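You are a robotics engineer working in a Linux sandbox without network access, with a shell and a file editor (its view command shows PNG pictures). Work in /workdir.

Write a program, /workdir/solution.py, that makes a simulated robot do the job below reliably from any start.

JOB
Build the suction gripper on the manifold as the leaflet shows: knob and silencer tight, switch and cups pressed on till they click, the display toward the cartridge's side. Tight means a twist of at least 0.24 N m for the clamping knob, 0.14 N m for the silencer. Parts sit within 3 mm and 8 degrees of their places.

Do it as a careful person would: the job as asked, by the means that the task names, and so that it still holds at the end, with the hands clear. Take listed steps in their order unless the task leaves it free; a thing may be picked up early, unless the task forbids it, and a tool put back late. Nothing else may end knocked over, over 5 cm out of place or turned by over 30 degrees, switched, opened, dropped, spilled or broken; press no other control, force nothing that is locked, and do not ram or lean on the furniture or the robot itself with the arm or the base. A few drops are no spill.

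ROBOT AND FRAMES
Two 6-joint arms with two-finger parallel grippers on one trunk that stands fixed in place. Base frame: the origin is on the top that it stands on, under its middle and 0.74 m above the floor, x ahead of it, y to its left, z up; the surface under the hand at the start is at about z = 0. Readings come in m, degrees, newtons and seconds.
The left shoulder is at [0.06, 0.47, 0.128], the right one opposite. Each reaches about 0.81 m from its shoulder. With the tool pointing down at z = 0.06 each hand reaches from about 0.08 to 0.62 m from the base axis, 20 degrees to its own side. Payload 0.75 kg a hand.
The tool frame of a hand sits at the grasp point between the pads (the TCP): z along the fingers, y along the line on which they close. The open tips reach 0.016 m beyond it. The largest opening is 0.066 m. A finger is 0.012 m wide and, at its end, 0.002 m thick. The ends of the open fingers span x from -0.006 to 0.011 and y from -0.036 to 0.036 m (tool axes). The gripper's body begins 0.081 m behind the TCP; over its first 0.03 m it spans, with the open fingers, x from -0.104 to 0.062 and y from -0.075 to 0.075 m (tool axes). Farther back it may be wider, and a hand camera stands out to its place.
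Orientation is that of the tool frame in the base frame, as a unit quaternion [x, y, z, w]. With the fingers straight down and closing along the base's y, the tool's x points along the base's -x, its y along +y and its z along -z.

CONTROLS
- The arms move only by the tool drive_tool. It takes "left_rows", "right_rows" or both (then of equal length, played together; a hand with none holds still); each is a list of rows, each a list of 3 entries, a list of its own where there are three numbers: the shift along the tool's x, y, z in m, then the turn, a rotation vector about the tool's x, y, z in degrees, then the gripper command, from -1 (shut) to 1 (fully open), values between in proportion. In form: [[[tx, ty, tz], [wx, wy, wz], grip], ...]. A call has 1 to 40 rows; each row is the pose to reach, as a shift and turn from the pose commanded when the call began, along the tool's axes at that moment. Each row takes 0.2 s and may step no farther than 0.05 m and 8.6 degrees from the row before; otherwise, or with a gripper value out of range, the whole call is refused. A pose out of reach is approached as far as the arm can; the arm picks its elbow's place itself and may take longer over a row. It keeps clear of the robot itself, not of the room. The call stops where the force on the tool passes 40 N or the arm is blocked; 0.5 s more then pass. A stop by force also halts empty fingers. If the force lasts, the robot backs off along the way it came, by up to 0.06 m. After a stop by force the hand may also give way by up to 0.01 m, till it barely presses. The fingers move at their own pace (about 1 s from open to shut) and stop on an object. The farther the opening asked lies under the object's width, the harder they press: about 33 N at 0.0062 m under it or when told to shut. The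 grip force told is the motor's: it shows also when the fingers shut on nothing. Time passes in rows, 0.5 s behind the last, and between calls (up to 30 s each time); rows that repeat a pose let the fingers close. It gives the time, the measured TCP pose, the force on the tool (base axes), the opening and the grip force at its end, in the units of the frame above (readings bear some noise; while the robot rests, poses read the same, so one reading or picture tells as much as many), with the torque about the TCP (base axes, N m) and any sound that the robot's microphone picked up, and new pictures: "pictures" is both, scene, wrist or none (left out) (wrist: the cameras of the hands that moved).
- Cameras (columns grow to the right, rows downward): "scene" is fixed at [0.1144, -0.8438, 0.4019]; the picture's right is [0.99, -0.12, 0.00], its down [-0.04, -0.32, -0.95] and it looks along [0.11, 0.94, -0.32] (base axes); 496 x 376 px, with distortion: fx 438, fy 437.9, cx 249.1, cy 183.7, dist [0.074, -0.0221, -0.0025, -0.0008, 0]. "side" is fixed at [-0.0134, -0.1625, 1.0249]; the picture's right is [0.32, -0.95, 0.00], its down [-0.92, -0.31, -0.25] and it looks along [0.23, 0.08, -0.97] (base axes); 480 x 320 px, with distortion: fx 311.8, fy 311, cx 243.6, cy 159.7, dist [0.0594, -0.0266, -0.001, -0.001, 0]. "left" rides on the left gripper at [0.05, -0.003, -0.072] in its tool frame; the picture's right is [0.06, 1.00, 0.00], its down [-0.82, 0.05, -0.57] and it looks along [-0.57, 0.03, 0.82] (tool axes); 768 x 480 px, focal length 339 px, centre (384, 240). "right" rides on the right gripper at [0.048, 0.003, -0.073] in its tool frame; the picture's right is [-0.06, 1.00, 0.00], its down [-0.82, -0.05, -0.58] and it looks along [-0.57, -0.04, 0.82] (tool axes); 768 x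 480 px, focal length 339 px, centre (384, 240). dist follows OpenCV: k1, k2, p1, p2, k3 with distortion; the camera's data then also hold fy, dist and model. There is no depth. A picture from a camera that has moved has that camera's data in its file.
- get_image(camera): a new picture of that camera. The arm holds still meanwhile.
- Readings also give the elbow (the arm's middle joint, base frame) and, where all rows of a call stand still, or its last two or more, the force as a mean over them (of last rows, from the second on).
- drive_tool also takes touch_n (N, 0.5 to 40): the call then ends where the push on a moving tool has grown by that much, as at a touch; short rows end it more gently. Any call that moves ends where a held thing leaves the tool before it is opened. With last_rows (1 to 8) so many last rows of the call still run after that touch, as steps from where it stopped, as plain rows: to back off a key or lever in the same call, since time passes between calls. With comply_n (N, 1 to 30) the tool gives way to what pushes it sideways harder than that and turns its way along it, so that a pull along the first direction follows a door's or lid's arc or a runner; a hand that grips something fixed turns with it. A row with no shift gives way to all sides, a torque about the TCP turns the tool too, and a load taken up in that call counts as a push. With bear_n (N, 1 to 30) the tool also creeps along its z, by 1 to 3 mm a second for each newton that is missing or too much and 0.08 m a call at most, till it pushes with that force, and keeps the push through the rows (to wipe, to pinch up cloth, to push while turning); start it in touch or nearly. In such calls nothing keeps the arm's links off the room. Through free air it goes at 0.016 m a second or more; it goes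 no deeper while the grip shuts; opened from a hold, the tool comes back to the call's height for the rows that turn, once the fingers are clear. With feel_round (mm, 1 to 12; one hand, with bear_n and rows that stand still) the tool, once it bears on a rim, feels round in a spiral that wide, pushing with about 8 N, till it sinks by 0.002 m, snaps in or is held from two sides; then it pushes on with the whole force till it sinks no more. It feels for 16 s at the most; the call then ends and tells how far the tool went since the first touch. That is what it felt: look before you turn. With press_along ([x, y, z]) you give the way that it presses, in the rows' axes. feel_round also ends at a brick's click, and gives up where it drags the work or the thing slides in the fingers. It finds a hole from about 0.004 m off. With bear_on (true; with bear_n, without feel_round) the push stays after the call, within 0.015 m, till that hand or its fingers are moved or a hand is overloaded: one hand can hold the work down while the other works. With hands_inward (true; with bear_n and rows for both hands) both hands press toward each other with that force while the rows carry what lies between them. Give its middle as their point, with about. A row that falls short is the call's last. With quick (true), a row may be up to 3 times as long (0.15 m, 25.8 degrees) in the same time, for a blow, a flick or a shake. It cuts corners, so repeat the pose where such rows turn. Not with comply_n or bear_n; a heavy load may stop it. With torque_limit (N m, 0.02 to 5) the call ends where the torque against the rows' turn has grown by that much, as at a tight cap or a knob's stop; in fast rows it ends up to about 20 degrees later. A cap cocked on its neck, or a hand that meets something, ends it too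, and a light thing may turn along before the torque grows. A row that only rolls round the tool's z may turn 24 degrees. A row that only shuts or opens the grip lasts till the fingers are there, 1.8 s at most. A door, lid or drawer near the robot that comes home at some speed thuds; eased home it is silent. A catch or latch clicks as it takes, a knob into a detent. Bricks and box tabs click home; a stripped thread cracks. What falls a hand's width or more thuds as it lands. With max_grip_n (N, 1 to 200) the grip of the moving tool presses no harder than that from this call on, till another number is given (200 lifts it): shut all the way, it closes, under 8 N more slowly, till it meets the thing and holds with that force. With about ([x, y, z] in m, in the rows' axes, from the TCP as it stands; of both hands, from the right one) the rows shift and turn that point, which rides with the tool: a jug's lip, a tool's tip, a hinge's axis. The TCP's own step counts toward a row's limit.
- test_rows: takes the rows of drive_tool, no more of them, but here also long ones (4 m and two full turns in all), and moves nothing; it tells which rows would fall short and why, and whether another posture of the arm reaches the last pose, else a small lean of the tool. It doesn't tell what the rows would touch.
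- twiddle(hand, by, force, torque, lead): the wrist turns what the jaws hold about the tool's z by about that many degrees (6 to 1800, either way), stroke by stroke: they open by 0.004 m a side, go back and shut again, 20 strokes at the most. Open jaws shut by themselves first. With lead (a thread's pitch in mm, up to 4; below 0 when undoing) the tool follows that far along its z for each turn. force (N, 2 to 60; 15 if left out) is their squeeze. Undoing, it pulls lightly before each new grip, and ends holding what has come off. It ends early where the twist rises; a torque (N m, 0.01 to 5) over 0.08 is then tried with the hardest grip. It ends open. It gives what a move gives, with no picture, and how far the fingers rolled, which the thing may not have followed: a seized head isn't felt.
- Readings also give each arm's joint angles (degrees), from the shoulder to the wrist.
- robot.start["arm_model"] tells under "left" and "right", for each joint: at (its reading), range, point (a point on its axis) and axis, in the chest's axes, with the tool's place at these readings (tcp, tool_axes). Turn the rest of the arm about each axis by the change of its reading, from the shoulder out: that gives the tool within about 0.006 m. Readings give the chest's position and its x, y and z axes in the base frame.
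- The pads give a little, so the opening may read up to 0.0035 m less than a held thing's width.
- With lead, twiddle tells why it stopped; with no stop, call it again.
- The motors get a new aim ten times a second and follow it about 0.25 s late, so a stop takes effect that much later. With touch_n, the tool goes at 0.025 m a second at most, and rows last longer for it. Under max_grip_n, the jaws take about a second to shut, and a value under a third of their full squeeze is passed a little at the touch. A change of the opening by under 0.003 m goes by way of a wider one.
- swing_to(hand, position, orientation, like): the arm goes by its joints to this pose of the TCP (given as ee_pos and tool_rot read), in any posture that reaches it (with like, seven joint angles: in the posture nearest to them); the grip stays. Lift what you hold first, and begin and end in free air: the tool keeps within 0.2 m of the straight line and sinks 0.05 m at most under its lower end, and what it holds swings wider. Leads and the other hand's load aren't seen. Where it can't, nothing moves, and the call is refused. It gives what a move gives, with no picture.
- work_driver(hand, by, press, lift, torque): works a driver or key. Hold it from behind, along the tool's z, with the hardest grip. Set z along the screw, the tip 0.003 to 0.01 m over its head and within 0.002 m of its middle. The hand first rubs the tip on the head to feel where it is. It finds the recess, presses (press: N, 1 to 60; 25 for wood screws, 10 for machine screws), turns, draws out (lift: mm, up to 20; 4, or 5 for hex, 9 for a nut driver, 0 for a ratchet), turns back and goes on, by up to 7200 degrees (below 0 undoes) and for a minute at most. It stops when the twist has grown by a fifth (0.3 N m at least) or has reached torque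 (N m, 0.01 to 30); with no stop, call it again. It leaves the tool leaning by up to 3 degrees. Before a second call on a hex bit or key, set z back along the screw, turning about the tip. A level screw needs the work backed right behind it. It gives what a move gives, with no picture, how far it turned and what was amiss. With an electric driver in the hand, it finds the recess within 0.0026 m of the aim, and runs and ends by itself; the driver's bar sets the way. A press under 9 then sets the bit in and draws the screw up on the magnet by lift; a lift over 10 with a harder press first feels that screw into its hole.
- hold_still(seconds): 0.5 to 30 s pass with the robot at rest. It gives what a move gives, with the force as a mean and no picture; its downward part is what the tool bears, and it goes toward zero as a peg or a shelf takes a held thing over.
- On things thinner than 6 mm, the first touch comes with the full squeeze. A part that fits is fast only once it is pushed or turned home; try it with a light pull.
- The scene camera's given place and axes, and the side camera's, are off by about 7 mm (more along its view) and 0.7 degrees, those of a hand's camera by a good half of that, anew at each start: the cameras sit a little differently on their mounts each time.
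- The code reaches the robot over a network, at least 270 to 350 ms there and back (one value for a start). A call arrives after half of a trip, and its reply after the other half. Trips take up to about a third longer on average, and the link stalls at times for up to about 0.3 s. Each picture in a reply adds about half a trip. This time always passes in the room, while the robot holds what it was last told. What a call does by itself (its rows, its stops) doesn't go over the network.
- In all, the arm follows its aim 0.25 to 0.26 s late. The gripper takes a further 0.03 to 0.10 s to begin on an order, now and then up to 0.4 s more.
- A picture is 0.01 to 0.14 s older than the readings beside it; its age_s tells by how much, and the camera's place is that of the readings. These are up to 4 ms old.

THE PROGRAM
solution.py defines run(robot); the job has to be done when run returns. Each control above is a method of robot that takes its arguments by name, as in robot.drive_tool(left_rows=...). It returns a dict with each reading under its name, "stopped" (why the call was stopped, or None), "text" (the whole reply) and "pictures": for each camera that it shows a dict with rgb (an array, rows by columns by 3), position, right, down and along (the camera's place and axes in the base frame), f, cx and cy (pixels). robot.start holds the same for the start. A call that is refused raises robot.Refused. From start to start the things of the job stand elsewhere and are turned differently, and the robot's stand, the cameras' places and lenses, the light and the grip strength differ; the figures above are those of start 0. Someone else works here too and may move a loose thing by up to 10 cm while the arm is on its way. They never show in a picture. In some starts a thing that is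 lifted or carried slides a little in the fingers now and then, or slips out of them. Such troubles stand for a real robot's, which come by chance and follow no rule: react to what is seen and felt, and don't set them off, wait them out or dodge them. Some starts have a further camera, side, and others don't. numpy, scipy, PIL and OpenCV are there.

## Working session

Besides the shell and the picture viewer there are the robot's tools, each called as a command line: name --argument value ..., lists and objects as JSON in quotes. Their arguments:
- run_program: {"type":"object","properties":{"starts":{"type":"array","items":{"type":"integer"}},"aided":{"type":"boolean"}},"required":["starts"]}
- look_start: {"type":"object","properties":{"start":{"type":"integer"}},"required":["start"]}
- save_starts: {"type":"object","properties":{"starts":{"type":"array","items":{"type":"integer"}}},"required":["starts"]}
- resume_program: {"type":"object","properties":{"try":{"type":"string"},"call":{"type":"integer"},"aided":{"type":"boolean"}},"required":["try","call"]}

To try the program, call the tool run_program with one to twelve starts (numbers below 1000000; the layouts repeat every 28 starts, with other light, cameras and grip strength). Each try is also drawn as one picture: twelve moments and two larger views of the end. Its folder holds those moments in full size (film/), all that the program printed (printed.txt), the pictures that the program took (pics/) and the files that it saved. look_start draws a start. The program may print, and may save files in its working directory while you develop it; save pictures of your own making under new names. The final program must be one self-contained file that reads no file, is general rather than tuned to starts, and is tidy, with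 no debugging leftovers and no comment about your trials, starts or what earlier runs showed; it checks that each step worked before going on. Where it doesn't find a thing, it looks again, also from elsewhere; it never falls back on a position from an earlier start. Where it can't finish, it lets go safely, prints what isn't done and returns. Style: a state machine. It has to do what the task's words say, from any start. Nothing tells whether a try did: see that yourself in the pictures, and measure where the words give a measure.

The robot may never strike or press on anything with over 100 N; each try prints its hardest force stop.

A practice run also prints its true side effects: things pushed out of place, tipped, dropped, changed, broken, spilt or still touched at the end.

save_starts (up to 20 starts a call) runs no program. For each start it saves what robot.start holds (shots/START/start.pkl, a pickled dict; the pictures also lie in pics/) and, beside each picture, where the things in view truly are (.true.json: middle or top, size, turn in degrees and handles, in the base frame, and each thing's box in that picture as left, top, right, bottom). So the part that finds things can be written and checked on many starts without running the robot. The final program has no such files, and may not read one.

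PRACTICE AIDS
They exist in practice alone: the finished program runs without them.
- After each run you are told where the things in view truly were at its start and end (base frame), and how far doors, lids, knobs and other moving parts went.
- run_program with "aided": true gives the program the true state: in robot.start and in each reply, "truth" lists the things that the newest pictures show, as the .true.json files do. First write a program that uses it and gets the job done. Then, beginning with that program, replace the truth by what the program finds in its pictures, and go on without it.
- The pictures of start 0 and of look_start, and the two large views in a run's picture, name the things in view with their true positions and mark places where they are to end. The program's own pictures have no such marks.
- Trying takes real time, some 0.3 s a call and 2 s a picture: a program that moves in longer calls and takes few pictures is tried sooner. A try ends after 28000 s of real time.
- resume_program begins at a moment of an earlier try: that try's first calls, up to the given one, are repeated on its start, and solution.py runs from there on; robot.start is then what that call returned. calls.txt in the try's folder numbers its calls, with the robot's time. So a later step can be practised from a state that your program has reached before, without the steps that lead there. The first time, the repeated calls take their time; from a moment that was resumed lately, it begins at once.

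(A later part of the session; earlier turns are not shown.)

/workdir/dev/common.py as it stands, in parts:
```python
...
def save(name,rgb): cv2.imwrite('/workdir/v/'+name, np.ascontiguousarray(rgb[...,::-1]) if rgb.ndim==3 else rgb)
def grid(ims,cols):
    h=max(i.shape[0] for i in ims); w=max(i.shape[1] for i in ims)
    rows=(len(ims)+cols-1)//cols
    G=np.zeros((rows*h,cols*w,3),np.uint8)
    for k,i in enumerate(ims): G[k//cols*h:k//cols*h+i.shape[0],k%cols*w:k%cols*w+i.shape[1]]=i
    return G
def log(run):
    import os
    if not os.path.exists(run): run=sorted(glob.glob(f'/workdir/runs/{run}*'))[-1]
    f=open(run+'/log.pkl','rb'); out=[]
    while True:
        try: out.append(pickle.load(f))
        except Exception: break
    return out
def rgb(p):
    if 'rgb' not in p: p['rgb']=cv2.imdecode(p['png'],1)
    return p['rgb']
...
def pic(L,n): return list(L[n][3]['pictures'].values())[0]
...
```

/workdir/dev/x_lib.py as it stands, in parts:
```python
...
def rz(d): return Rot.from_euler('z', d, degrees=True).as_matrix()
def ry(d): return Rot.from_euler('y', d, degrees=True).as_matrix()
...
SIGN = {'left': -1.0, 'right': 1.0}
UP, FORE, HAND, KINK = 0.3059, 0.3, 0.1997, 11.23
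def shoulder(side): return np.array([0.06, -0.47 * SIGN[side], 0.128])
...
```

View /workdir/v/a.png

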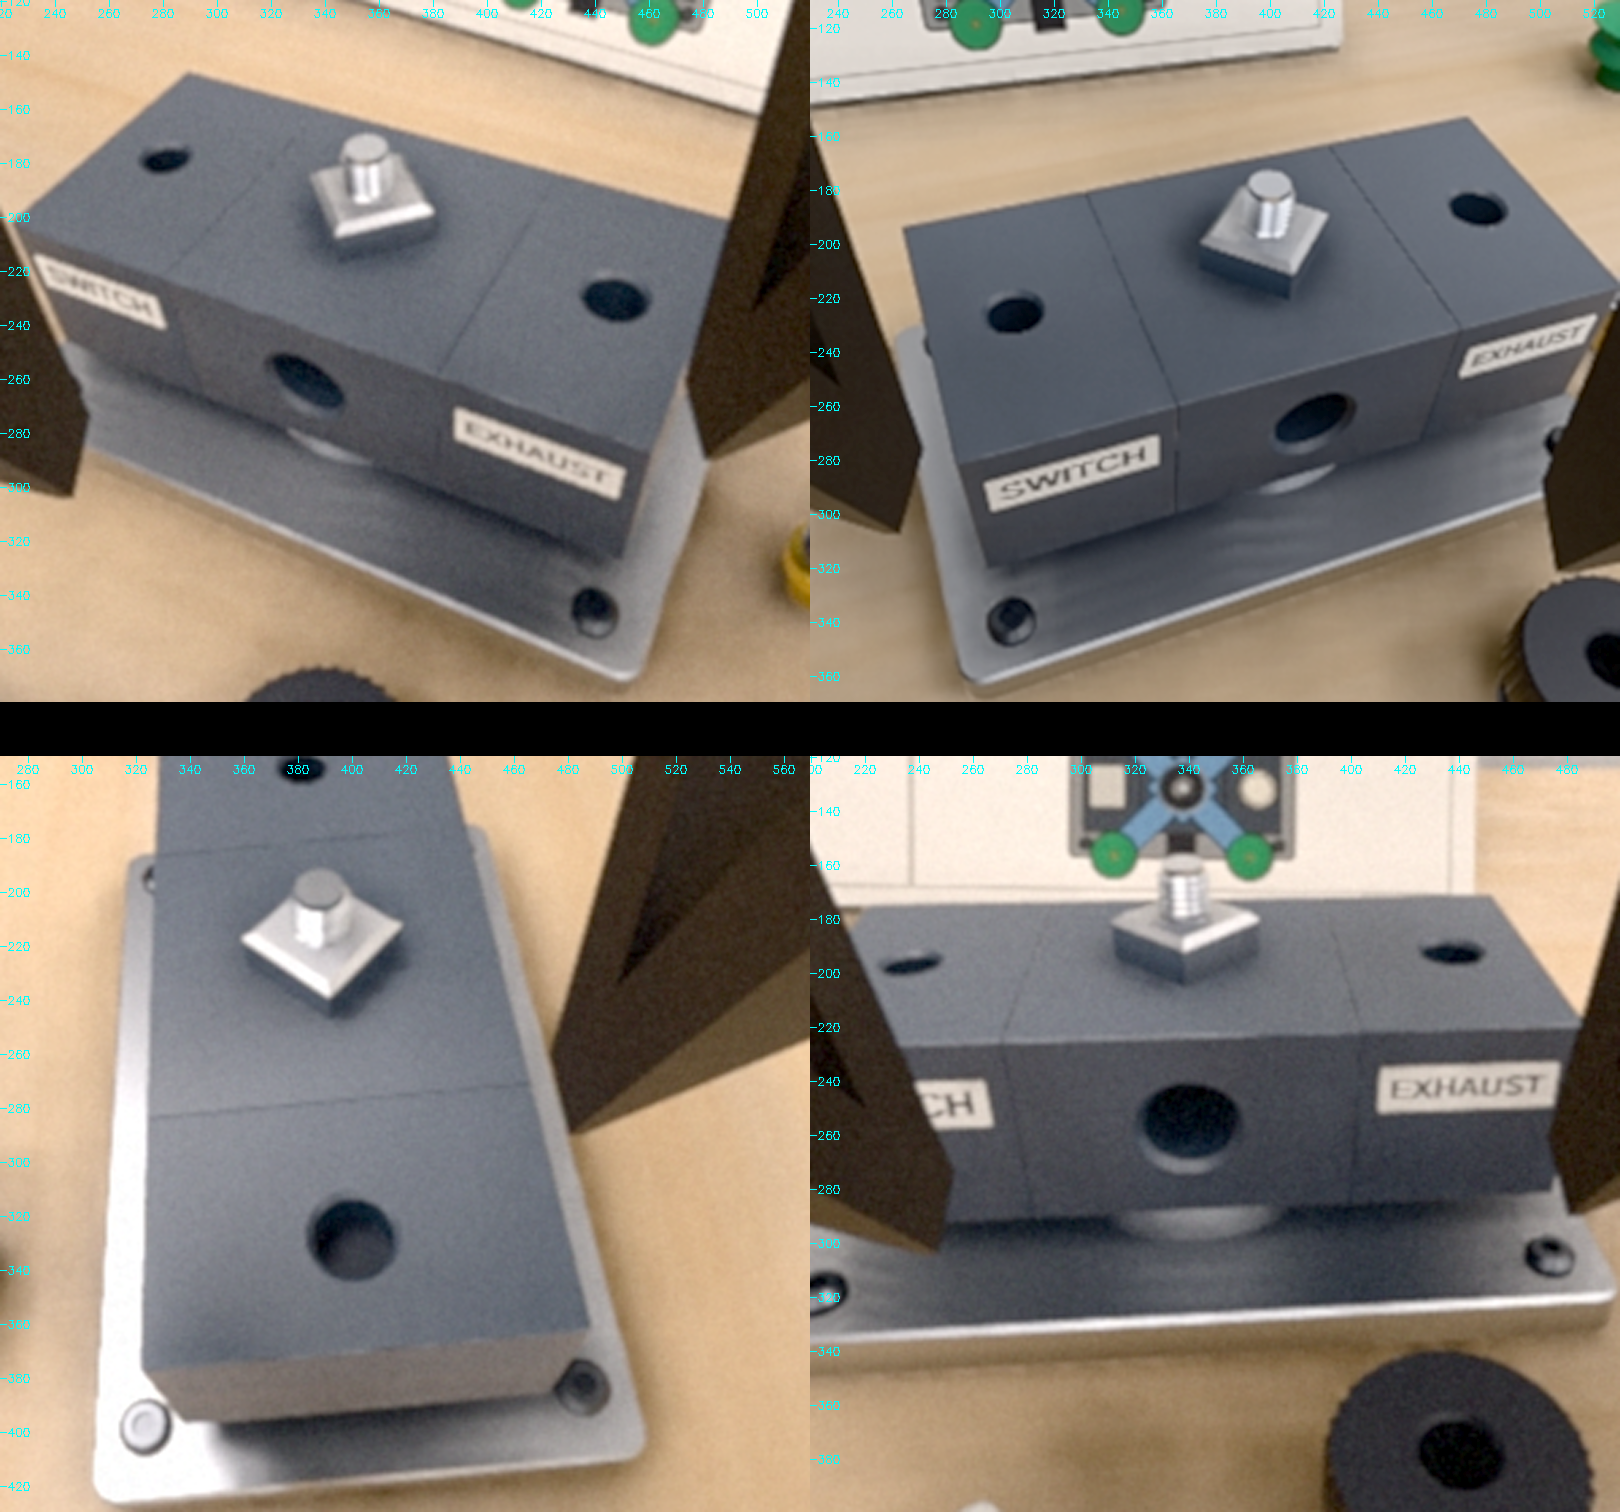

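View /workdir/v/b.png

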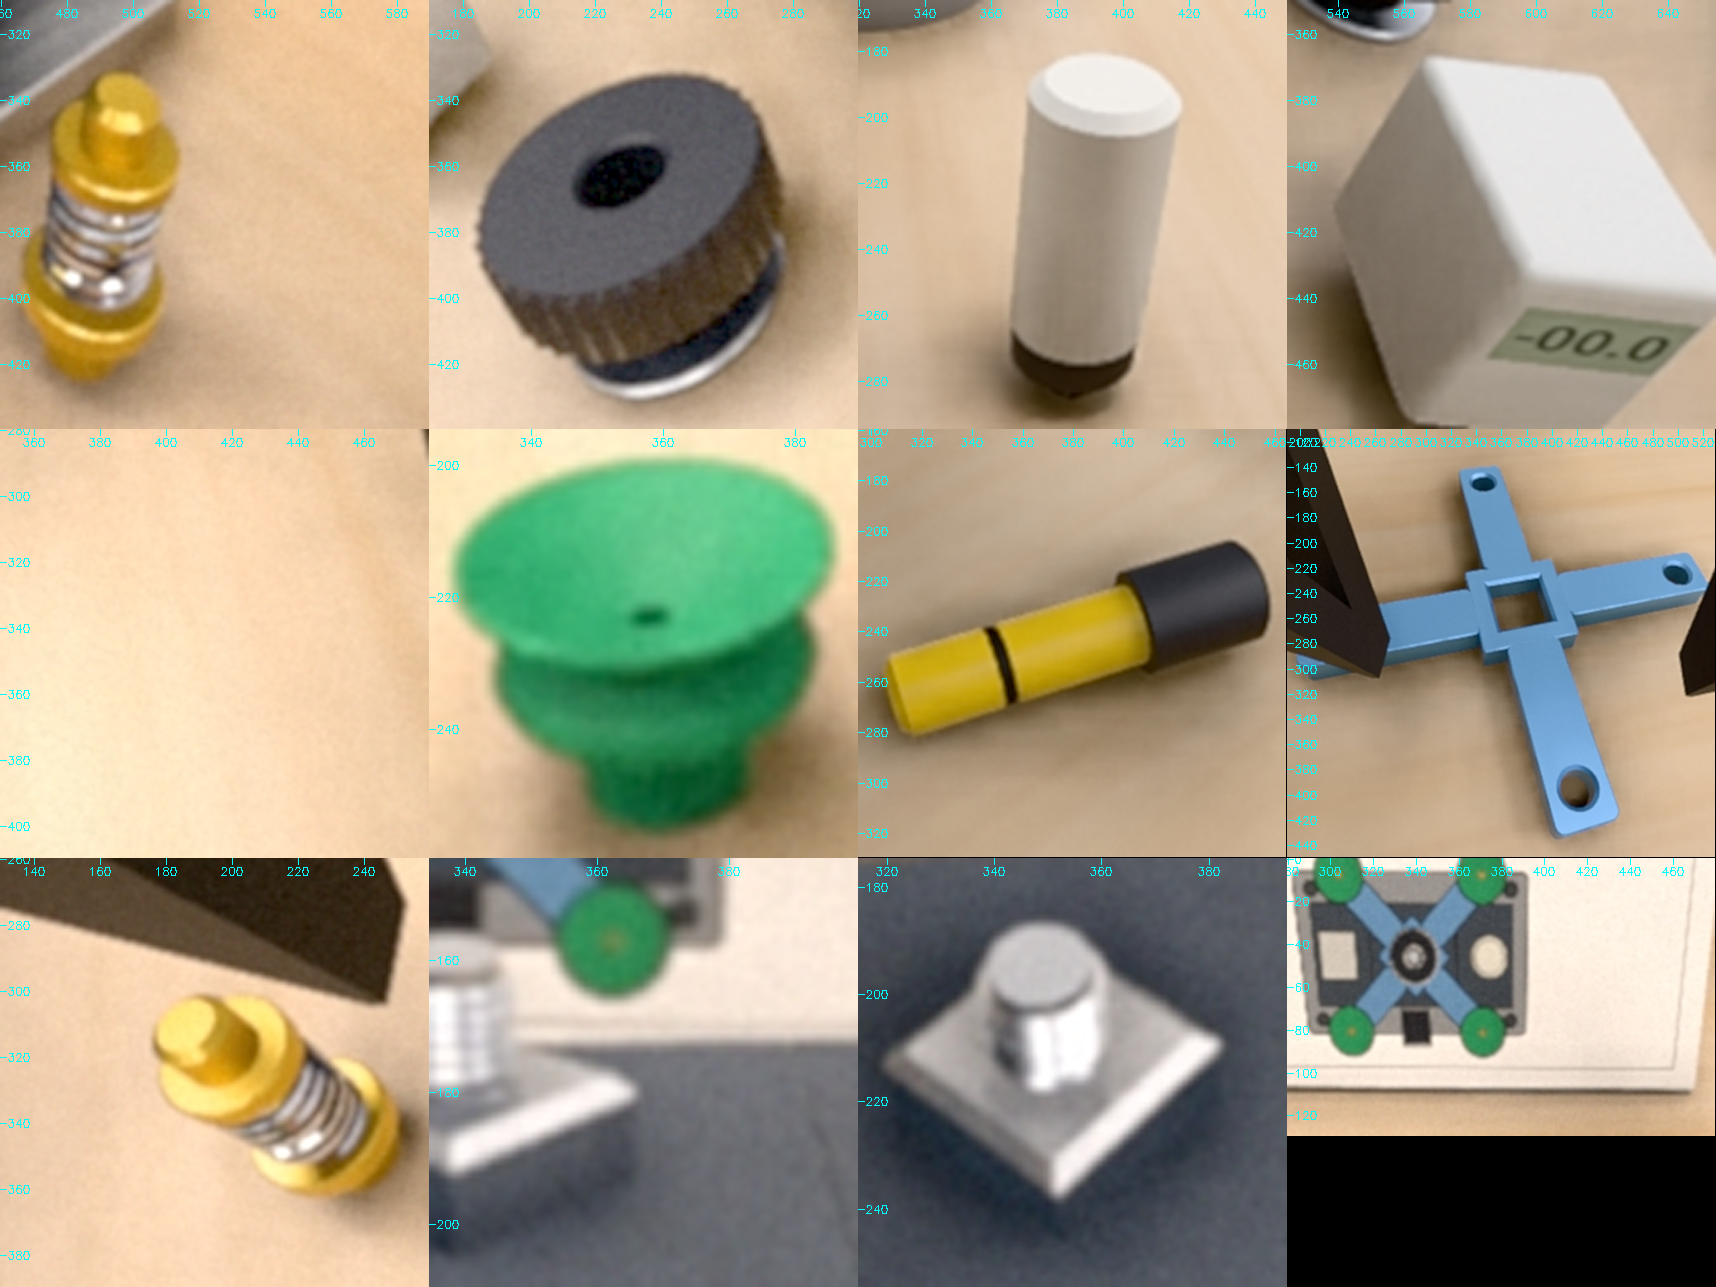

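```bash
cd /workdir/dev; cat > ba0.py <<'E'
from common import *
from scipy.optimize import least_squares
from scipy.spatial.transform import Rotation as Rot
np.set_printoptions(precision=2, suppress=True, linewidth=200)
L=log('005_start23')
P0=dict(a=70,b=30,h=56,hb=20,py=50,st=78,bz=38,sx=41,sy=66,sz=9,bd=13,bh=64,l0=30,l1=66,lt=50,lb=42)
def pts(P):
    g=type('G',(),P)
    return dict(FL=(g.b,g.a,g.h),FR=(g.b,-g.a,g.h),NL=(-g.b,g.a,g.h),NR=(-g.b,-g.a,g.h),SP=(0,g.py,g.h),EP=(0,-g.py,g.h),ST=(0,0,g.st),BO=(-g.b,0,g.bz),
      sNR=(-g.sx,-g.sy,g.sz),sNL=(-g.sx,g.sy,g.sz),sFR=(g.sx,-g.sy,g.sz),bN=(-g.bd,0,g.bh),bF=(g.bd,0,g.bh),bL=(0,g.bd,g.bh),bR=(0,-g.bd,g.bh),
      NRb=(-g.b,-g.a,g.hb),NLb=(-g.b,g.a,g.hb),FRb=(g.b,-g.a,g.hb),e1=(-g.b,-g.l0,g.lt),e2=(-g.b,-g.l1,g.lt),e3=(-g.b,-g.l1,g.lb),e4=(-g.b,-g.l0,g.lb),
      s1=(-g.b,g.l1,g.lt),s2=(-g.b,g.l0,g.lt),s3=(-g.b,g.l0,g.lb),s4=(-g.b,g.l1,g.lb))
O={43:((220,120,0,0),dict(FL=(189,72),NL=(27,213),NR=(647,452),SP=(166,160),EP=(615,300),ST=(365,149),BO=(307,383),sNR=(594,612),bN=(337,237),NRb=(620,558),e1=(456,408),e2=(627,466),e3=(619,500),e4=(454,440))),
6:((230,110,810,0),dict(FL=(904,229),FR=(1467,118),NR=(1617,287),NL=(961,464),SP=(1015,314),EP=(1478,209),ST=(1271,186),BO=(1313,420),sNL=(1011,620),bN=(1297,276),s1=(985,477),s2=(1160,435),s3=(1160,468),s4=(992,511),e1=(1466,346),e2=(1597,315),e3=(1583,345),e4=(1459,378),NLb=(990,568))),
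46:((270,150,0,756),dict(NR=(142,1370),FR=(588,1327),EP=(351,1238),ST=(322,889),sNR=(145,1426),sFR=(581,1387),bN=(242,938),bR=(329,998),bF=(402,927),NRb=(187,1422),FRb=(553,1392))),
42:((200,120,810,756),dict(FR=(1491,896),SP=(911,963),EP=(1453,953),ST=(1183,862),BO=(1190,1129),bL=(1114,928),bN=(1186,948),bR=(1259,919),e1=(1377,1069),e2=(1561,1061),e3=(1551,1104),e4=(1377,1113),sNR=(1549,1255)))}
K=list(P0)
def res(x):
    P=dict(zip(K,x)); X=pts(P); r=[(P['sz']-9)/0.5]
    for i,(n,((x0,y0,ox,oy),o)) in enumerate(O.items()):
        p=pic(L,n); d=x[len(K)+6*i:][:6]
        R=Rot.from_rotvec(d[3:],degrees=True).as_matrix()@np.array([p['right'],p['down'],p['along']]).T
        c=p['position']*1000+d[:3]-[270,50,0]
        for k,uv in o.items():
            q=R.T@(X[k]-c); u=383.5-339.4*q[0]/q[2]; v=239.5-339.4*q[1]/q[2]
            r+=[u-(x0+(uv[0]-ox+.5)/2.7-.5),v-(y0+(uv[1]-oy+.5)/2.7-.5)]
        r+=list(d[:3]/6)+list(d[3:]/4)
    return np.array(r)
s=least_squares(res,np.r_[list(P0.values()),np.zeros(24)],loss='soft_l1')
print(dict(zip(K,s.x.round(1).tolist()))); print(s.x[len(K):].reshape(-1,6)); print(np.sqrt((s.fun**2).mean()))
E
python3 ba0.py
```

```text
{'a': 68.0, 'b': 30.8, 'h': 54.3, 'hb': 17.5, 'py': 52.2, 'st': 73.3, 'bz': 36.0, 'sx': 39.1, 'sy': 66.6, 'sz': 9.1, 'bd': 13.8, 'bh': 61.9, 'l0': 33.0, 'l1': 65.2, 'lt': 47.1, 'lb': 37.4}
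[[ -2.24 -10.87  -2.51  -0.2    3.    -1.14]
 [ -2.43   1.12  -3.3   -1.26   5.24   5.25]
 [ -0.41  -7.4   -5.2    0.54   3.21  -0.89]
 [ -3.5  -10.91  -4.1   -0.71   2.62  -1.96]]
0.8145586398429849
```

```bash
cd /workdir/dev; cat > ef.py <<'E'
from common import *
from scipy.optimize import least_squares
from scipy.spatial.transform import Rotation as Rot
from scipy import ndimage as ndi
np.set_printoptions(precision=2, suppress=True, linewidth=200)
def rv(w): return cv2.Rodrigues(np.radians(np.asarray(w,float)))[0]
class V:
    def __init__(s,p,free=None):
        s.rgb=rgb(p); s.I=cv2.GaussianBlur(np.sqrt(s.rgb.astype(np.float32)/255+0.02),(0,0),0.6); s.G=cv2.GaussianBlur(s.rgb.astype(np.float32)/255,(0,0),0.6)
        R=np.array([p['right'],p['down'],p['along']]).T; u,_,vt=np.linalg.svd(R); s.R0=u@vt; s.c0=p['position']*1000.; s.R,s.c=s.R0.copy(),s.c0.copy(); s.f=p['f']; s.pp=np.array([p['cx']-.5,p['cy']-.5]); s.free=free
    def proj(s,X,R=None,c=None):
        q=(X-(s.c if c is None else c))@(s.R if R is None else R); return q[...,:2]/np.maximum(q[...,2:],5)*s.f+s.pp
    def ok(s,uv,m=4):
        i=np.round(uv).astype(int); o=(i[:,0]>=m)&(i[:,0]<768-m)&(i[:,1]>=m)&(i[:,1]<480-m)
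        if s.free is not None: o[o]&=s.free[i[o,1],i[o,0]]
        return o
    def search(s,X,T,pol,rad,img=None):
        uv=s.proj(X); t=s.proj(X+T*0.1)-uv; t/=np.linalg.norm(t,axis=1,keepdims=True)+1e-9; n=np.c_[-t[:,1],t[:,0]]
        d=np.arange(-rad-1,rad+1.01,0.5)
        P=(uv[:,None,None]+n[:,None,None]*d[None,:,None,None]+t[:,None,None]*np.array([-1.5,0,1.5])[None,None,:,None]).astype(np.float32).reshape(len(uv),-1,2)
        S=cv2.remap(s.G if img is None else img,P[...,0],P[...,1],cv2.INTER_LINEAR,borderMode=cv2.BORDER_REPLICATE).reshape(len(uv),len(d),3,-1).mean(2)
        g=S[:,2:]-S[:,:-2]; d=d[1:-1]
        m=np.linalg.norm(g,axis=2); m=np.where(pol[:,None]*g.sum(2)<0,0,m)
        pk=(m[:,1:-1]>=m[:,2:])&(m[:,1:-1]>m[:,:-2])
        sc=np.where(pk,np.sqrt(m[:,1:-1])*np.exp(-0.5*(d[1:-1]/rad)**2),0); k=sc.argmax(1)+1; i=np.arange(len(uv))
        a,b,c=m[i,k-1],m[i,k],m[i,k+1]; off=d[k]+0.25*(a-c)/np.minimum(a-2*b+c,-1e-6)
        return uv+n*off[:,None],n,np.where(sc.max(1)>0,b,0)
def line(a,b,step=3,n=None):
    a,b=np.array(a,float),np.array(b,float); n=n or max(2,int(np.linalg.norm(b-a)/step)); t=(np.arange(n)+.5)/n*0.94+0.03
    return a+(b-a)*t[:,None],np.tile((b-a)/np.linalg.norm(b-a),(n,1))
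def circ(c,r,u=(1,0,0),v=(0,1,0),n=16):
    t=np.arange(n)[:,None]*2*np.pi/n; u,v=np.array(u),np.array(v)
    return np.array(c)+r*(np.cos(t)*u+np.sin(t)*v),-np.sin(t)*u+np.cos(t)*v
def finger_free(L,side):
    ims=[rgb(r['pictures'][side]).max(2) for n,nm,kw,r in L if side in r['pictures']]
    m=np.percentile(np.array(ims),85,axis=0)<110
    return ~ndi.binary_dilation(ndi.binary_opening(m,iterations=2),iterations=6)
def draw(v,X,col=(255,0,0),z=1,im=None):
    im=cv2.resize(v.rgb,None,fx=z,fy=z,interpolation=cv2.INTER_CUBIC) if im is None else im
    for u in v.proj(X): cv2.circle(im,tuple((((u+.5)*z-.5)*16).round().astype(int).tolist()),14,col,-1,cv2.LINE_AA,4)
    return im
E
cat > mf.py <<'E'
from ef import *
P0=dict(a=68,b=31,h=54,py=52,st=73,sr=4.5,bz=36,br=8.5,bc=1.5,bd=13.8,bh=62,l0=33,l1=65,lt=47,lb=37.5,r1=5.5,r2=6.5,pc=1.,sm=30,l2=33,l3=65)
def model(P,cam):
    g=type('G',(),P); E=[]
    def add(e,pol=0,vis=True): E.append((e[0],e[1],np.full(len(e[0]),pol),np.broadcast_to(vis,len(e[0]))))
    def poly(C,n,pol=0,vis=True):
        for i in range(4): add(line(C[i],C[(i+1)%4],n=n[i%2]),pol,vis)
    poly([(g.b,-g.a,g.h),(g.b,g.a,g.h),(-g.b,g.a,g.h),(-g.b,-g.a,g.h)],(36,18))
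    poly([(g.bd,0,g.bh),(0,g.bd,g.bh),(-g.bd,0,g.bh),(0,-g.bd,g.bh)],(6,6),-1)
    for y,r in ((g.py,g.r1),(-g.py,g.r2)):
        e=circ((0,y,g.h-g.pc),r); d=cam-[0,np.sign(y)*52,54]; d/=np.linalg.norm(d)
        out=np.cross(e[1],[0,0,1]); add(e,1,out@d<d[2]*0.8)
    d=cam-[-31,0,40]; front=-d[0]/np.linalg.norm(d)>0.3
    for y0,y1 in ((g.l3,g.l2),(-g.l0,-g.l1)):
        poly([(-g.b,y0,g.lb),(-g.b,y1,g.lb),(-g.b,y1,g.lt),(-g.b,y0,g.lt)],(10,4),-1,front)
    e=circ((-g.b+g.bc,0,g.bz),g.br,(0,-1,0),(0,0,1)); add(e,1,front&(np.cross(e[1],[-1,0,0])@d<-d[0]*0.8))
    add(circ((0,0,g.st),g.sr,n=10))
    return [np.concatenate(x) for x in zip(*E)]
def fit(v,M,P,rads=(14,10,6,4,3,2.5)):
    for rad in rads:
        X,T,pol,vis=model(P,v.c-M); X=X+M; o=vis&v.ok(v.proj(X)); idx=np.where(o)[0]
        if len(idx)<20: return 0
        uv,n,m=v.search(X[o],T[o],pol[o],rad); X=X[o]; w0=np.clip((m-0.01)/0.04,0,1)
        for it in range(4):
            r=((v.proj(X)-uv)*n).sum(1); J=[]
            for k in range(6):
                d=np.zeros(6); d[k]=1e-3; Q=rv(d[3:]); J.append((((v.proj(X,Q@v.R,v.c+d[:3])-uv)*n).sum(1)-r)/1e-3)
            J=np.array(J).T; w=w0/(1+(r/(rad/5))**2)**2
            d=-np.linalg.solve(J.T@(J*w[:,None])+np.diag([.1,.1,.1,.5,.5,.5])*rad,J.T@(w*r)); v.R=rv(d[3:])@v.R; v.c=v.c+d[:3]
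    v.obs=(idx,uv,n,w); v.H=J.T@(J*w[:,None])
    return ((np.abs(r)<0.8)*w0).sum()/len(r)
def lock(v,M,P):
    gx=cv2.Sobel(v.I,-1,1,0).mean(2)/8; gy=cv2.Sobel(v.I,-1,0,1).mean(2)/8
    B=np.array([cv2.GaussianBlur(np.clip(np.abs(gx*np.cos(a)+gy*np.sin(a))-np.abs(gy*np.cos(a)-gx*np.sin(a))-0.005,0,0.03),(0,0),3) for a in np.arange(8)*np.pi/8]); B=np.pad(B*v.free,((0,0),(70,70),(70,70)))
    X,T,pol,vis=model(P,v.c-M); X=(X+M)[vis]; T=T[vis]; C=[]
    for roll in (-7.5,-5,-2.5,0,2.5,5,7.5):
        R=v.R0@rv([0,0,roll]); uv=v.proj(X,R); t=v.proj(X+T*.1,R)-uv; a=np.round((np.arctan2(t[:,1],t[:,0])+np.pi/2)/np.pi*8).astype(int)%8
        S=np.zeros((47,47))
        for (x,y),k in zip(uv.round().astype(int),a):
            if 0<=x<768 and 0<=y<480: S+=B[k,y:y+141:3,x:x+141:3]
        j,i=np.unravel_index(S.argmax(),S.shape); C.append((S.max(),R@rv(np.degrees([(j*3-70)/v.f,-(i*3-70)/v.f,0]))))
    best=(0,v.R0,v.c0)
    for s,R in sorted(C,key=lambda c:-c[0])[:3]:
        v.R,v.c=R,v.c0.copy(); q=fit(v,M,P)
        if q>best[0]: best=(q,v.R,v.c)
    v.R,v.c=best[1:]; return fit(v,M,P,(3,2.5))
if __name__=='__main__':
    views=[]
    for run,M in (('005_start23',(270,50,0)),('005_start7',(320,0,0)),('005_start11',(370,50,0))):
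        L=log(run); M=np.array(M,float); fr={s:finger_free(L,s) for s in ('left','right')}
        for n,nm,kw,r in L:
            for side,p in r['pictures'].items():
                if side not in fr: continue
                v=V(p,fr[side]); u=v.proj(M+[0,0,54])
                if not(60<u[0]<708 and 20<u[1]<460) or np.linalg.norm(v.c-M)>420: continue
                v.q=lock(v,M,P0); v.M=M; v.run=run; v.n=n; v.side=side; v.r={k:x for k,x in r.items() if k!='pictures'}
                views.append(v)
    print(np.sort([v.q for v in views]))
    views=[v for v in views if v.q>0.45]; P=dict(P0); K=[k for k in P0 if k not in('sm',)]
    for rep in range(3):
        A=np.eye(len(K))*0.1; b=np.zeros(len(K)); A[0,0]+=1e6; A[2,2]+=1e6
        for v in views:
            v.q=fit(v,v.M,P,(3,2.5)); idx,uv,n,w=v.obs
            f=lambda P,R,c: ((v.proj(model(P,v.c-v.M)[0][idx]+v.M,R,c)-uv)*n).sum(1)
            r=f(P,v.R,v.c); Jp=np.array([(f({**P,k:P[k]+1e-3},v.R,v.c)-r)/1e-3 for k in K]).T
            Jc=np.array([(f(P,rv(d[3:])@v.R,v.c+d[:3])-r)/1e-3 for d in np.eye(6)*1e-3]).T
            W=np.diag(w); W=W-W@Jc@np.linalg.solve(Jc.T@W@Jc,Jc.T@W); A+=Jp.T@W@Jp; b+=Jp.T@W@r
        for k,d in zip(K,np.linalg.solve(A,-b)): P[k]=round(float(P[k]+d),2)
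    print(P, np.mean([v.q for v in views]))
    ims=[]
    for v in views[::7][:9]:
        X,T,pol,vis=model(P,v.c-v.M); u=v.proj(v.M+[0,0,54]).astype(int); x,y=np.clip(u[0]-140,0,488),np.clip(u[1]-100,0,280)
        ims.append(draw(v,X[vis]+v.M,z=2)[2*y:2*y+400,2*x:2*x+560][::-1,::-1])
    save('a.png',grid(ims,3))
    for v in views: v.I=v.G=v.rgb=v.free=None
    pickle.dump([v.__dict__ for v in views],open('mviews.pkl','wb'))
E
time python3 mf.py
```

```text
[0.2  0.21 0.26 0.26 0.27 0.28 0.29 0.32 0.38 0.43 0.47 0.47 0.48 0.5  0.53 0.55 0.56 0.56 0.59 0.64 0.65 0.67 0.67 0.67 0.67 0.69 0.69 0.7  0.7  0.7  0.71 0.71 0.71 0.71 0.71 0.72 0.73 0.73 0.74
 0.74 0.74 0.74 0.75 0.75 0.76 0.77 0.77 0.77 0.77 0.77 0.77 0.77 0.77 0.77 0.78 0.78 0.78 0.78 0.79 0.79 0.79 0.79 0.8  0.8  0.8  0.8  0.8  0.8  0.81 0.81 0.81 0.81 0.81 0.81 0.82 0.82 0.82 0.82
 0.82 0.82 0.82 0.82 0.83 0.83 0.83 0.83 0.83 0.83 0.84 0.84 0.84 0.84 0.84 0.85 0.85 0.85 0.85 0.86 0.86 0.86 0.86 0.86 0.86 0.86 0.86 0.87 0.87 0.87 0.87 0.87 0.87 0.88 0.88 0.88 0.88 0.89 0.89
 0.89 0.89 0.89 0.89 0.89 0.89 0.89 0.89 0.89 0.89 0.9  0.9  0.9  0.9  0.9  0.9  0.9  0.9  0.92 0.92 0.92 0.95 0.95 0.96]
{'a': 68.0, 'b': 31.11, 'h': 54.0, 'py': 51.81, 'st': 72.61, 'sr': 4.39, 'bz': 35.99, 'br': 8.09, 'bc': 1.67, 'bd': 13.94, 'bh': 61.55, 'l0': 32.86, 'l1': 64.52, 'lt': 47.11, 'lb': 37.6, 'r1': 5.24, 'r2': 6.29, 'pc': 1.0, 'sm': 30, 'l2': 32.97, 'l3': 64.53} 0.8271996
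real	0m45.823s
user	0m43.437s
sys	0m4.946s
```

View /workdir/v/a.png

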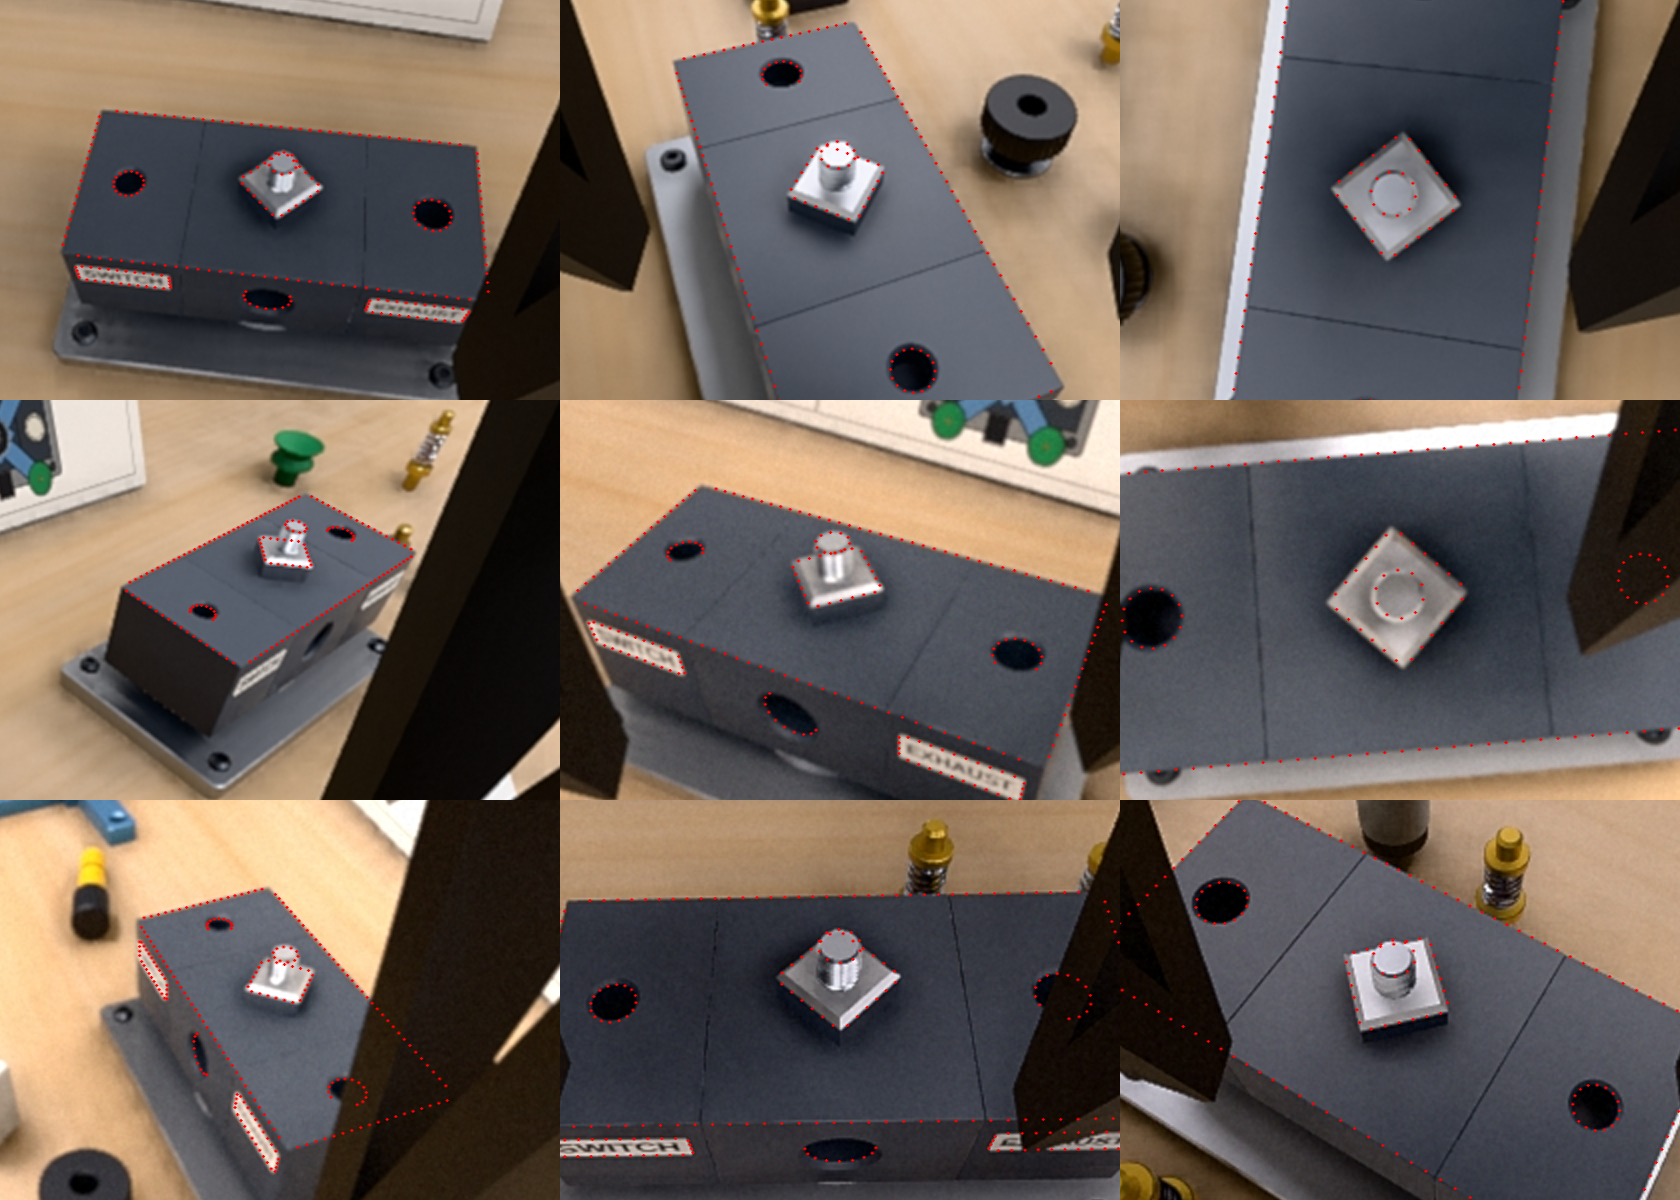

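```bash
cd /workdir/dev; cat > kin.py <<'E'
from ef import *
exec(open('x_lib.py').read())
np.set_printoptions(precision=2, suppress=True, linewidth=220)
VS=[v for v in pickle.load(open('mviews.pkl','rb')) if v['q']>0.62]
def chain(side,q):
    s=SIGN[side]; A=rz(s*q[0]); S=shoulder(side); E=S+A@ry(q[1]+KINK)[:,2]*UP; B=A@ry(q[1]+q[2]); W=E+B[:,2]*FORE; C=B@rz(s*q[3]); R=C@ry(q[4])@rz(s*q[5])
    return np.array([S,S,E,W,W,W])*1000,np.array([[0,0,s],A[:,1],A[:,1],s*B[:,2],C[:,1],s*R[:,2]]),(W+R[:,2]*HAND)*1000,R
for v in VS:
    side=v['side']; r=v['r']; q=np.delete(r[side+'_joint angles'],2); v['qj']=q
    P,A,p,R=chain(side,q); c=v['c0']; k=np.pi/180
    v['J']=np.r_[np.cross(A,c-P).T*k,A.T]
    v['Jc']=np.block([[R,np.zeros((3,3))],[np.zeros((3,3)),R]])
    v['Jb']=np.block([[np.eye(3),np.cross(np.eye(3),c-P[0]).T*k],[np.zeros((3,3)),np.eye(3)]])
    v['e']=np.r_[v['c']-v['c0'],Rot.from_matrix(v['R']@v['R0'].T).as_rotvec(degrees=True)]
    ms=[(0.79,P[1]+(P[2]-P[1])*0.68,2),(0.32,P[2]+(P[3]-P[2])*.35,3),(0.41,P[2]+(P[3]-P[2])*.84,4),(0.115,P[3]+R[:,2]*45,5),(0.6,P[3]+R[:,2]*110-R[:,0]*8,6)]
    v['tau']=np.array([sum(np.cross((x-P[j])/1000,[0,0,-9.81*m])@A[j] for m,x,n in ms if n>j) for j in range(6)])
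    F=np.r_[r[side+'_wrist_force'],r[side+'_wrist_torque']]
    v['tf']=np.r_[np.cross(A,p-P).T/1000,A.T].T@F
    v['scale']=np.r_[(v['c']-v['M']-[0,0,54])/100,0,0,0]
    C=np.linalg.inv(v['H'])*0.5**2+np.diag([.2,.2,.2,.05,.05,.05])**2; v['W']=np.linalg.cholesky(np.linalg.inv(C)).T
def run(name,feat,prior,show=False):
    print('==',name)
    for key in sorted({(v['run'],v['side']) for v in VS}):
        G=[v for v in VS if (v['run'],v['side'])==key]; w=np.ones(len(G))
        for it in range(5):
            A=np.vstack([v['W']@feat(v)*a for v,a in zip(G,w)]+[np.diag(1/np.array(prior,float))]); b=np.concatenate([v['W']@v['e']*a for v,a in zip(G,w)]+[np.zeros(len(prior))])
            x=np.linalg.lstsq(A,b,rcond=None)[0]; E=np.array([v['e']-feat(v)@x for v in G]); chi=np.array([np.linalg.norm(v['W']@e) for v,e in zip(G,E)]); w=1/np.sqrt(1+(chi/np.median(chi)/1.5)**4)
        Em=np.array([e[:3]+np.cross(np.radians(e[3:]),v['M']+[0,0,54]-v['c']) for v,e in zip(G,E)])
        print(key[0][4:],key[1][0],len(G),'chi',np.median(chi).round(1),'at M',np.median(np.abs(Em),0)*1.5,'rot',np.median(np.abs(E[:,3:]),0)*1.5,x if show else '')
if __name__=='__main__':
    run('none',lambda v:v['J']*0,[1]*6)
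    run('offs+cam',lambda v:np.c_[v['J'],v['Jc']],[3]*6+[3]*3+[.4]*3,True)
    run('offs+cam+base',lambda v:np.c_[v['J'],v['Jc'],v['Jb'],v['scale']],[3]*6+[3]*3+[.4]*3+[5]*3+[1]*3+[2],True)
    run('offs+cam(free)',lambda v:np.c_[v['J'],v['Jc']],[3]*6+[10]*3+[4]*3,True)
    run('offs+cam+flex',lambda v:np.c_[v['J'],v['Jc'],(v['J']*v['tau'])[:,1:5],v['scale'],v['Jb'][:,2]],[3]*6+[3]*3+[.4]*3+[1,1,3,3,2,2],True)
    run('offs+cam+flex+gain',lambda v:np.c_[v['J'],v['Jc'],(v['J']*v['tau'])[:,1:5],v['scale'],v['Jb'][:,2],v['J']*(v['qj']-[55,20,60,0,100,0])/100],[3]*6+[3]*3+[.4]*3+[1,1,3,3,2,2]+[3]*6)
    run('offs+cam+flex+fric',lambda v:np.c_[v['J'],v['Jc'],(v['J']*v['tau'])[:,1:5],v['scale'],v['Jb'][:,2],v['J']*v['tf']],[3]*6+[3]*3+[.4]*3+[1,1,3,3,2,2]+[3]*6)
E
python3 kin.py
```

```text
== none
start11 l 24 chi 39.3 at M [7.79 1.97 4.43] rot [0.86 2.13 2.96] 
start11 r 8 chi 35.9 at M [8.61 5.08 7.34] rot [0.66 2.92 1.53] 
start23 l 24 chi 106.5 at M [18.62 11.28 15.25] rot [2.67 7.55 7.48] 
start23 r 20 chi 61.7 at M [ 9.84 12.35 13.71] rot [0.28 4.42 1.82] 
start7 l 24 chi 88.1 at M [12.43 10.48 17.1 ] rot [1.71 3.6  6.28] 
start7 r 23 chi 74.4 at M [14.71  6.16 13.3 ] rot [0.65 3.25 5.01] 
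== offs+cam
start11 l 24 chi 7.9 at M [1.23 1.35 1.22] rot [0.27 0.58 0.09] [ 1.36 -0.63  1.78 -1.51 -1.13  3.52 -2.47 -2.26 -0.23  0.01 -0.04 -0.25]
start11 r 8 chi 5.3 at M [0.66 0.66 0.62] rot [0.27 0.63 0.19] [-0.28 -0.25  0.49  2.05  1.22 -1.63 -3.61 -3.83  3.1   0.06 -0.08  0.02]
start23 l 24 chi 8.5 at M [0.78 2.08 0.97] rot [0.26 0.31 0.14] [-1.13 -0.55  1.17  5.48  0.53  2.66 -5.77  0.44  5.21 -0.07 -0.3   0.21]
start23 r 20 chi 7.0 at M [0.9  1.34 0.66] rot [0.3  0.47 0.14] [-0.44 -0.74  1.05  2.91  1.15  0.35  0.67 -4.92  6.79 -0.04 -0.46  0.07]
start7 l 24 chi 5.5 at M [1.06 0.79 0.7 ] rot [0.24 0.16 0.14] [-0.59 -0.6   1.2   1.75  1.81 -4.89 -1.98 -1.79  7.17  0.33 -0.23  0.09]
start7 r 23 chi 7.2 at M [0.73 1.58 0.99] rot [0.26 0.37 0.16] [ 0.   -0.57  1.08  2.05  0.82  3.09  0.64  0.58  7.2  -0.28 -0.37 -0.  ]
== offs+cam+base
start11 l 24 chi 2.0 at M [0.28 0.2  0.35] rot [0.1  0.18 0.05] [ 0.49 -0.3   0.43 -1.54 -0.78  2.89  0.03 -1.46 -4.75 -0.05  0.07 -0.04 -9.63 -0.06 -2.86  0.27  0.09 -0.05 -2.75]
start11 r 8 chi 1.6 at M [0.41 0.23 0.45] rot [0.1  0.17 0.15] [-0.52 -0.37  0.46  1.92  0.7  -1.85 -3.39 -4.28 -2.13  0.11  0.29  0.02 -5.31 -1.5  -1.5  -0.18  0.06 -0.06 -2.67]
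start23 l 24 chi 2.2 at M [0.37 0.31 0.33] rot [0.13 0.2  0.09] [-1.52  0.09 -0.27  5.3   1.1   1.86 -3.26  0.62  2.07 -0.09 -0.12 -0.04 -7.4   3.6  -3.54 -0.2   0.01  0.17 -2.88]
start23 r 20 chi 2.5 at M [0.39 0.28 0.33] rot [0.16 0.23 0.12] [-0.75 -0.74 -0.1   2.66  1.47 -0.09  2.67 -5.22  1.89  0.02 -0.29  0.09 -5.66 -2.25 -4.13 -0.34  0.38 -0.08 -2.16]
start7 l 24 chi 2.5 at M [0.32 0.34 0.46] rot [0.15 0.18 0.07] [-0.18 -0.43  0.05  1.43  2.39 -4.48  1.35 -2.44  0.86  0.27 -0.28  0.13  0.91  3.73 -4.15  0.09  0.5   0.02 -3.05]
start7 r 23 chi 1.9 at M [0.31 0.26 0.34] rot [0.12 0.12 0.13] [-0.53 -0.17 -0.28  1.84  1.23  2.41  3.08  0.04  1.87 -0.21 -0.21  0.05 -7.64 -1.68 -4.32 -0.07  0.23 -0.06 -2.59]
== offs+cam(free)
start11 l 24 chi 7.5 at M [1.26 1.31 1.23] rot [0.27 0.55 0.1 ] [ 1.36 -0.63  1.78 -1.52 -1.14 -5.29 -2.91 -9.59 -0.19  0.01 -0.03 -9.06]
start11 r 8 chi 5.3 at M [0.65 0.69 0.61] rot [0.27 0.63 0.19] [-0.28 -0.25  0.49  2.05  1.22 -0.56 -3.56 -4.73  3.17  0.06 -0.08 -1.05]
start23 l 24 chi 8.5 at M [0.75 2.09 0.95] rot [0.26 0.31 0.14] [-1.14 -0.54  1.15  5.48  0.53  9.55 -5.44  6.2   5.23 -0.07 -0.3   7.1 ]
start23 r 20 chi 7.1 at M [0.9  1.33 0.66] rot [0.3  0.47 0.14] [-0.44 -0.74  1.04  2.91  1.16  0.15  0.66 -4.76  6.84 -0.04 -0.46  0.28]
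start7 l 24 chi 5.5 at M [1.06 0.77 0.69] rot [0.24 0.16 0.13] [-0.59 -0.61  1.2   1.75  1.81 -2.72 -1.88  0.02  7.23  0.33 -0.24  2.26]
start7 r 23 chi 7.2 at M [0.74 1.58 0.99] rot [0.25 0.36 0.16] [ 0.01 -0.57  1.08  2.05  0.83  2.88  0.63  0.75  7.25 -0.28 -0.37  0.22]
== offs+cam+flex
start11 l 24 chi 5.2 at M [0.67 0.61 0.32] rot [0.27 0.33 0.11] [ 1.45 -2.01  1.15 -1.63 -0.42  3.63  0.26 -2.63 -6.53 -0.02  0.13 -0.16  0.12  0.07  0.71 -0.52 -2.86 -8.68]
start11 r 8 chi 1.8 at M [0.48 0.2  0.7 ] rot [0.13 0.19 0.15] [-0.2  -1.53  1.13  1.8   1.1  -1.46 -2.33 -3.65  0.71  0.15 -0.03  0.02  0.08 -0.02  1.46  0.09 -2.56 -2.01]
start23 l 24 chi 4.6 at M [0.81 0.57 0.51] rot [0.21 0.24 0.11] [-1.   -2.15  1.08  5.27  1.25  2.63 -3.7  -0.12  1.84 -0.03 -0.01  0.07  0.15 -0.05  1.05 -0.04 -2.65 -6.31]
start23 r 20 chi 3.5 at M [0.45 0.35 0.4 ] rot [0.14 0.18 0.17] [-0.39 -2.16 -0.36  2.73  1.74  0.3   2.58 -4.77  3.29 -0.05 -0.22  0.09  0.1   0.33  1.21  0.05 -2.16 -7.74]
start7 l 24 chi 3.3 at M [0.43 0.38 0.41] rot [0.24 0.27 0.14] [-0.57 -1.56 -0.97  1.71  2.33 -4.88  0.97 -2.22  3.35  0.29 -0.22  0.11  0.09  0.52  1.25  0.59 -2.84 -4.56]
start7 r 23 chi 3.1 at M [0.36 0.63 0.47] rot [0.2  0.18 0.07] [ 0.05 -2.15  1.97  1.86  1.3   3.08  3.28  0.66  3.31 -0.26 -0.19  0.02  0.13 -0.31  1.54  0.41 -2.7  -6.51]
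== offs+cam+flex+gain
start11 l 24 chi 3.0 at M [0.31 0.49 0.32] rot [0.22 0.23 0.18] 
start11 r 8 chi 2.2 at M [0.46 0.25 0.52] rot [0.1  0.19 0.19] 
start23 l 24 chi 3.8 at M [0.59 0.76 0.45] rot [0.15 0.19 0.17] 
start23 r 20 chi 3.0 at M [0.31 0.29 0.42] rot [0.12 0.23 0.12] 
start7 l 24 chi 3.4 at M [0.41 0.34 0.37] rot [0.2  0.27 0.14] 
start7 r 23 chi 3.5 at M [0.26 0.42 0.45] rot [0.18 0.13 0.1 ] 
== offs+cam+flex+fric
start11 l 24 chi 5.0 at M [0.69 0.46 0.36] rot [0.25 0.34 0.13] 
start11 r 8 chi 1.1 at M [0.25 0.18 0.35] rot [0.18 0.19 0.09] 
start23 l 24 chi 4.4 at M [0.71 0.63 0.45] rot [0.21 0.25 0.14] 
start23 r 20 chi 2.9 at M [0.33 0.29 0.4 ] rot [0.14 0.18 0.13] 
start7 l 24 chi 3.2 at M [0.37 0.36 0.36] rot [0.23 0.26 0.15] 
start7 r 23 chi 2.7 at M [0.42 0.61 0.43] rot [0.21 0.14 0.06] 
```

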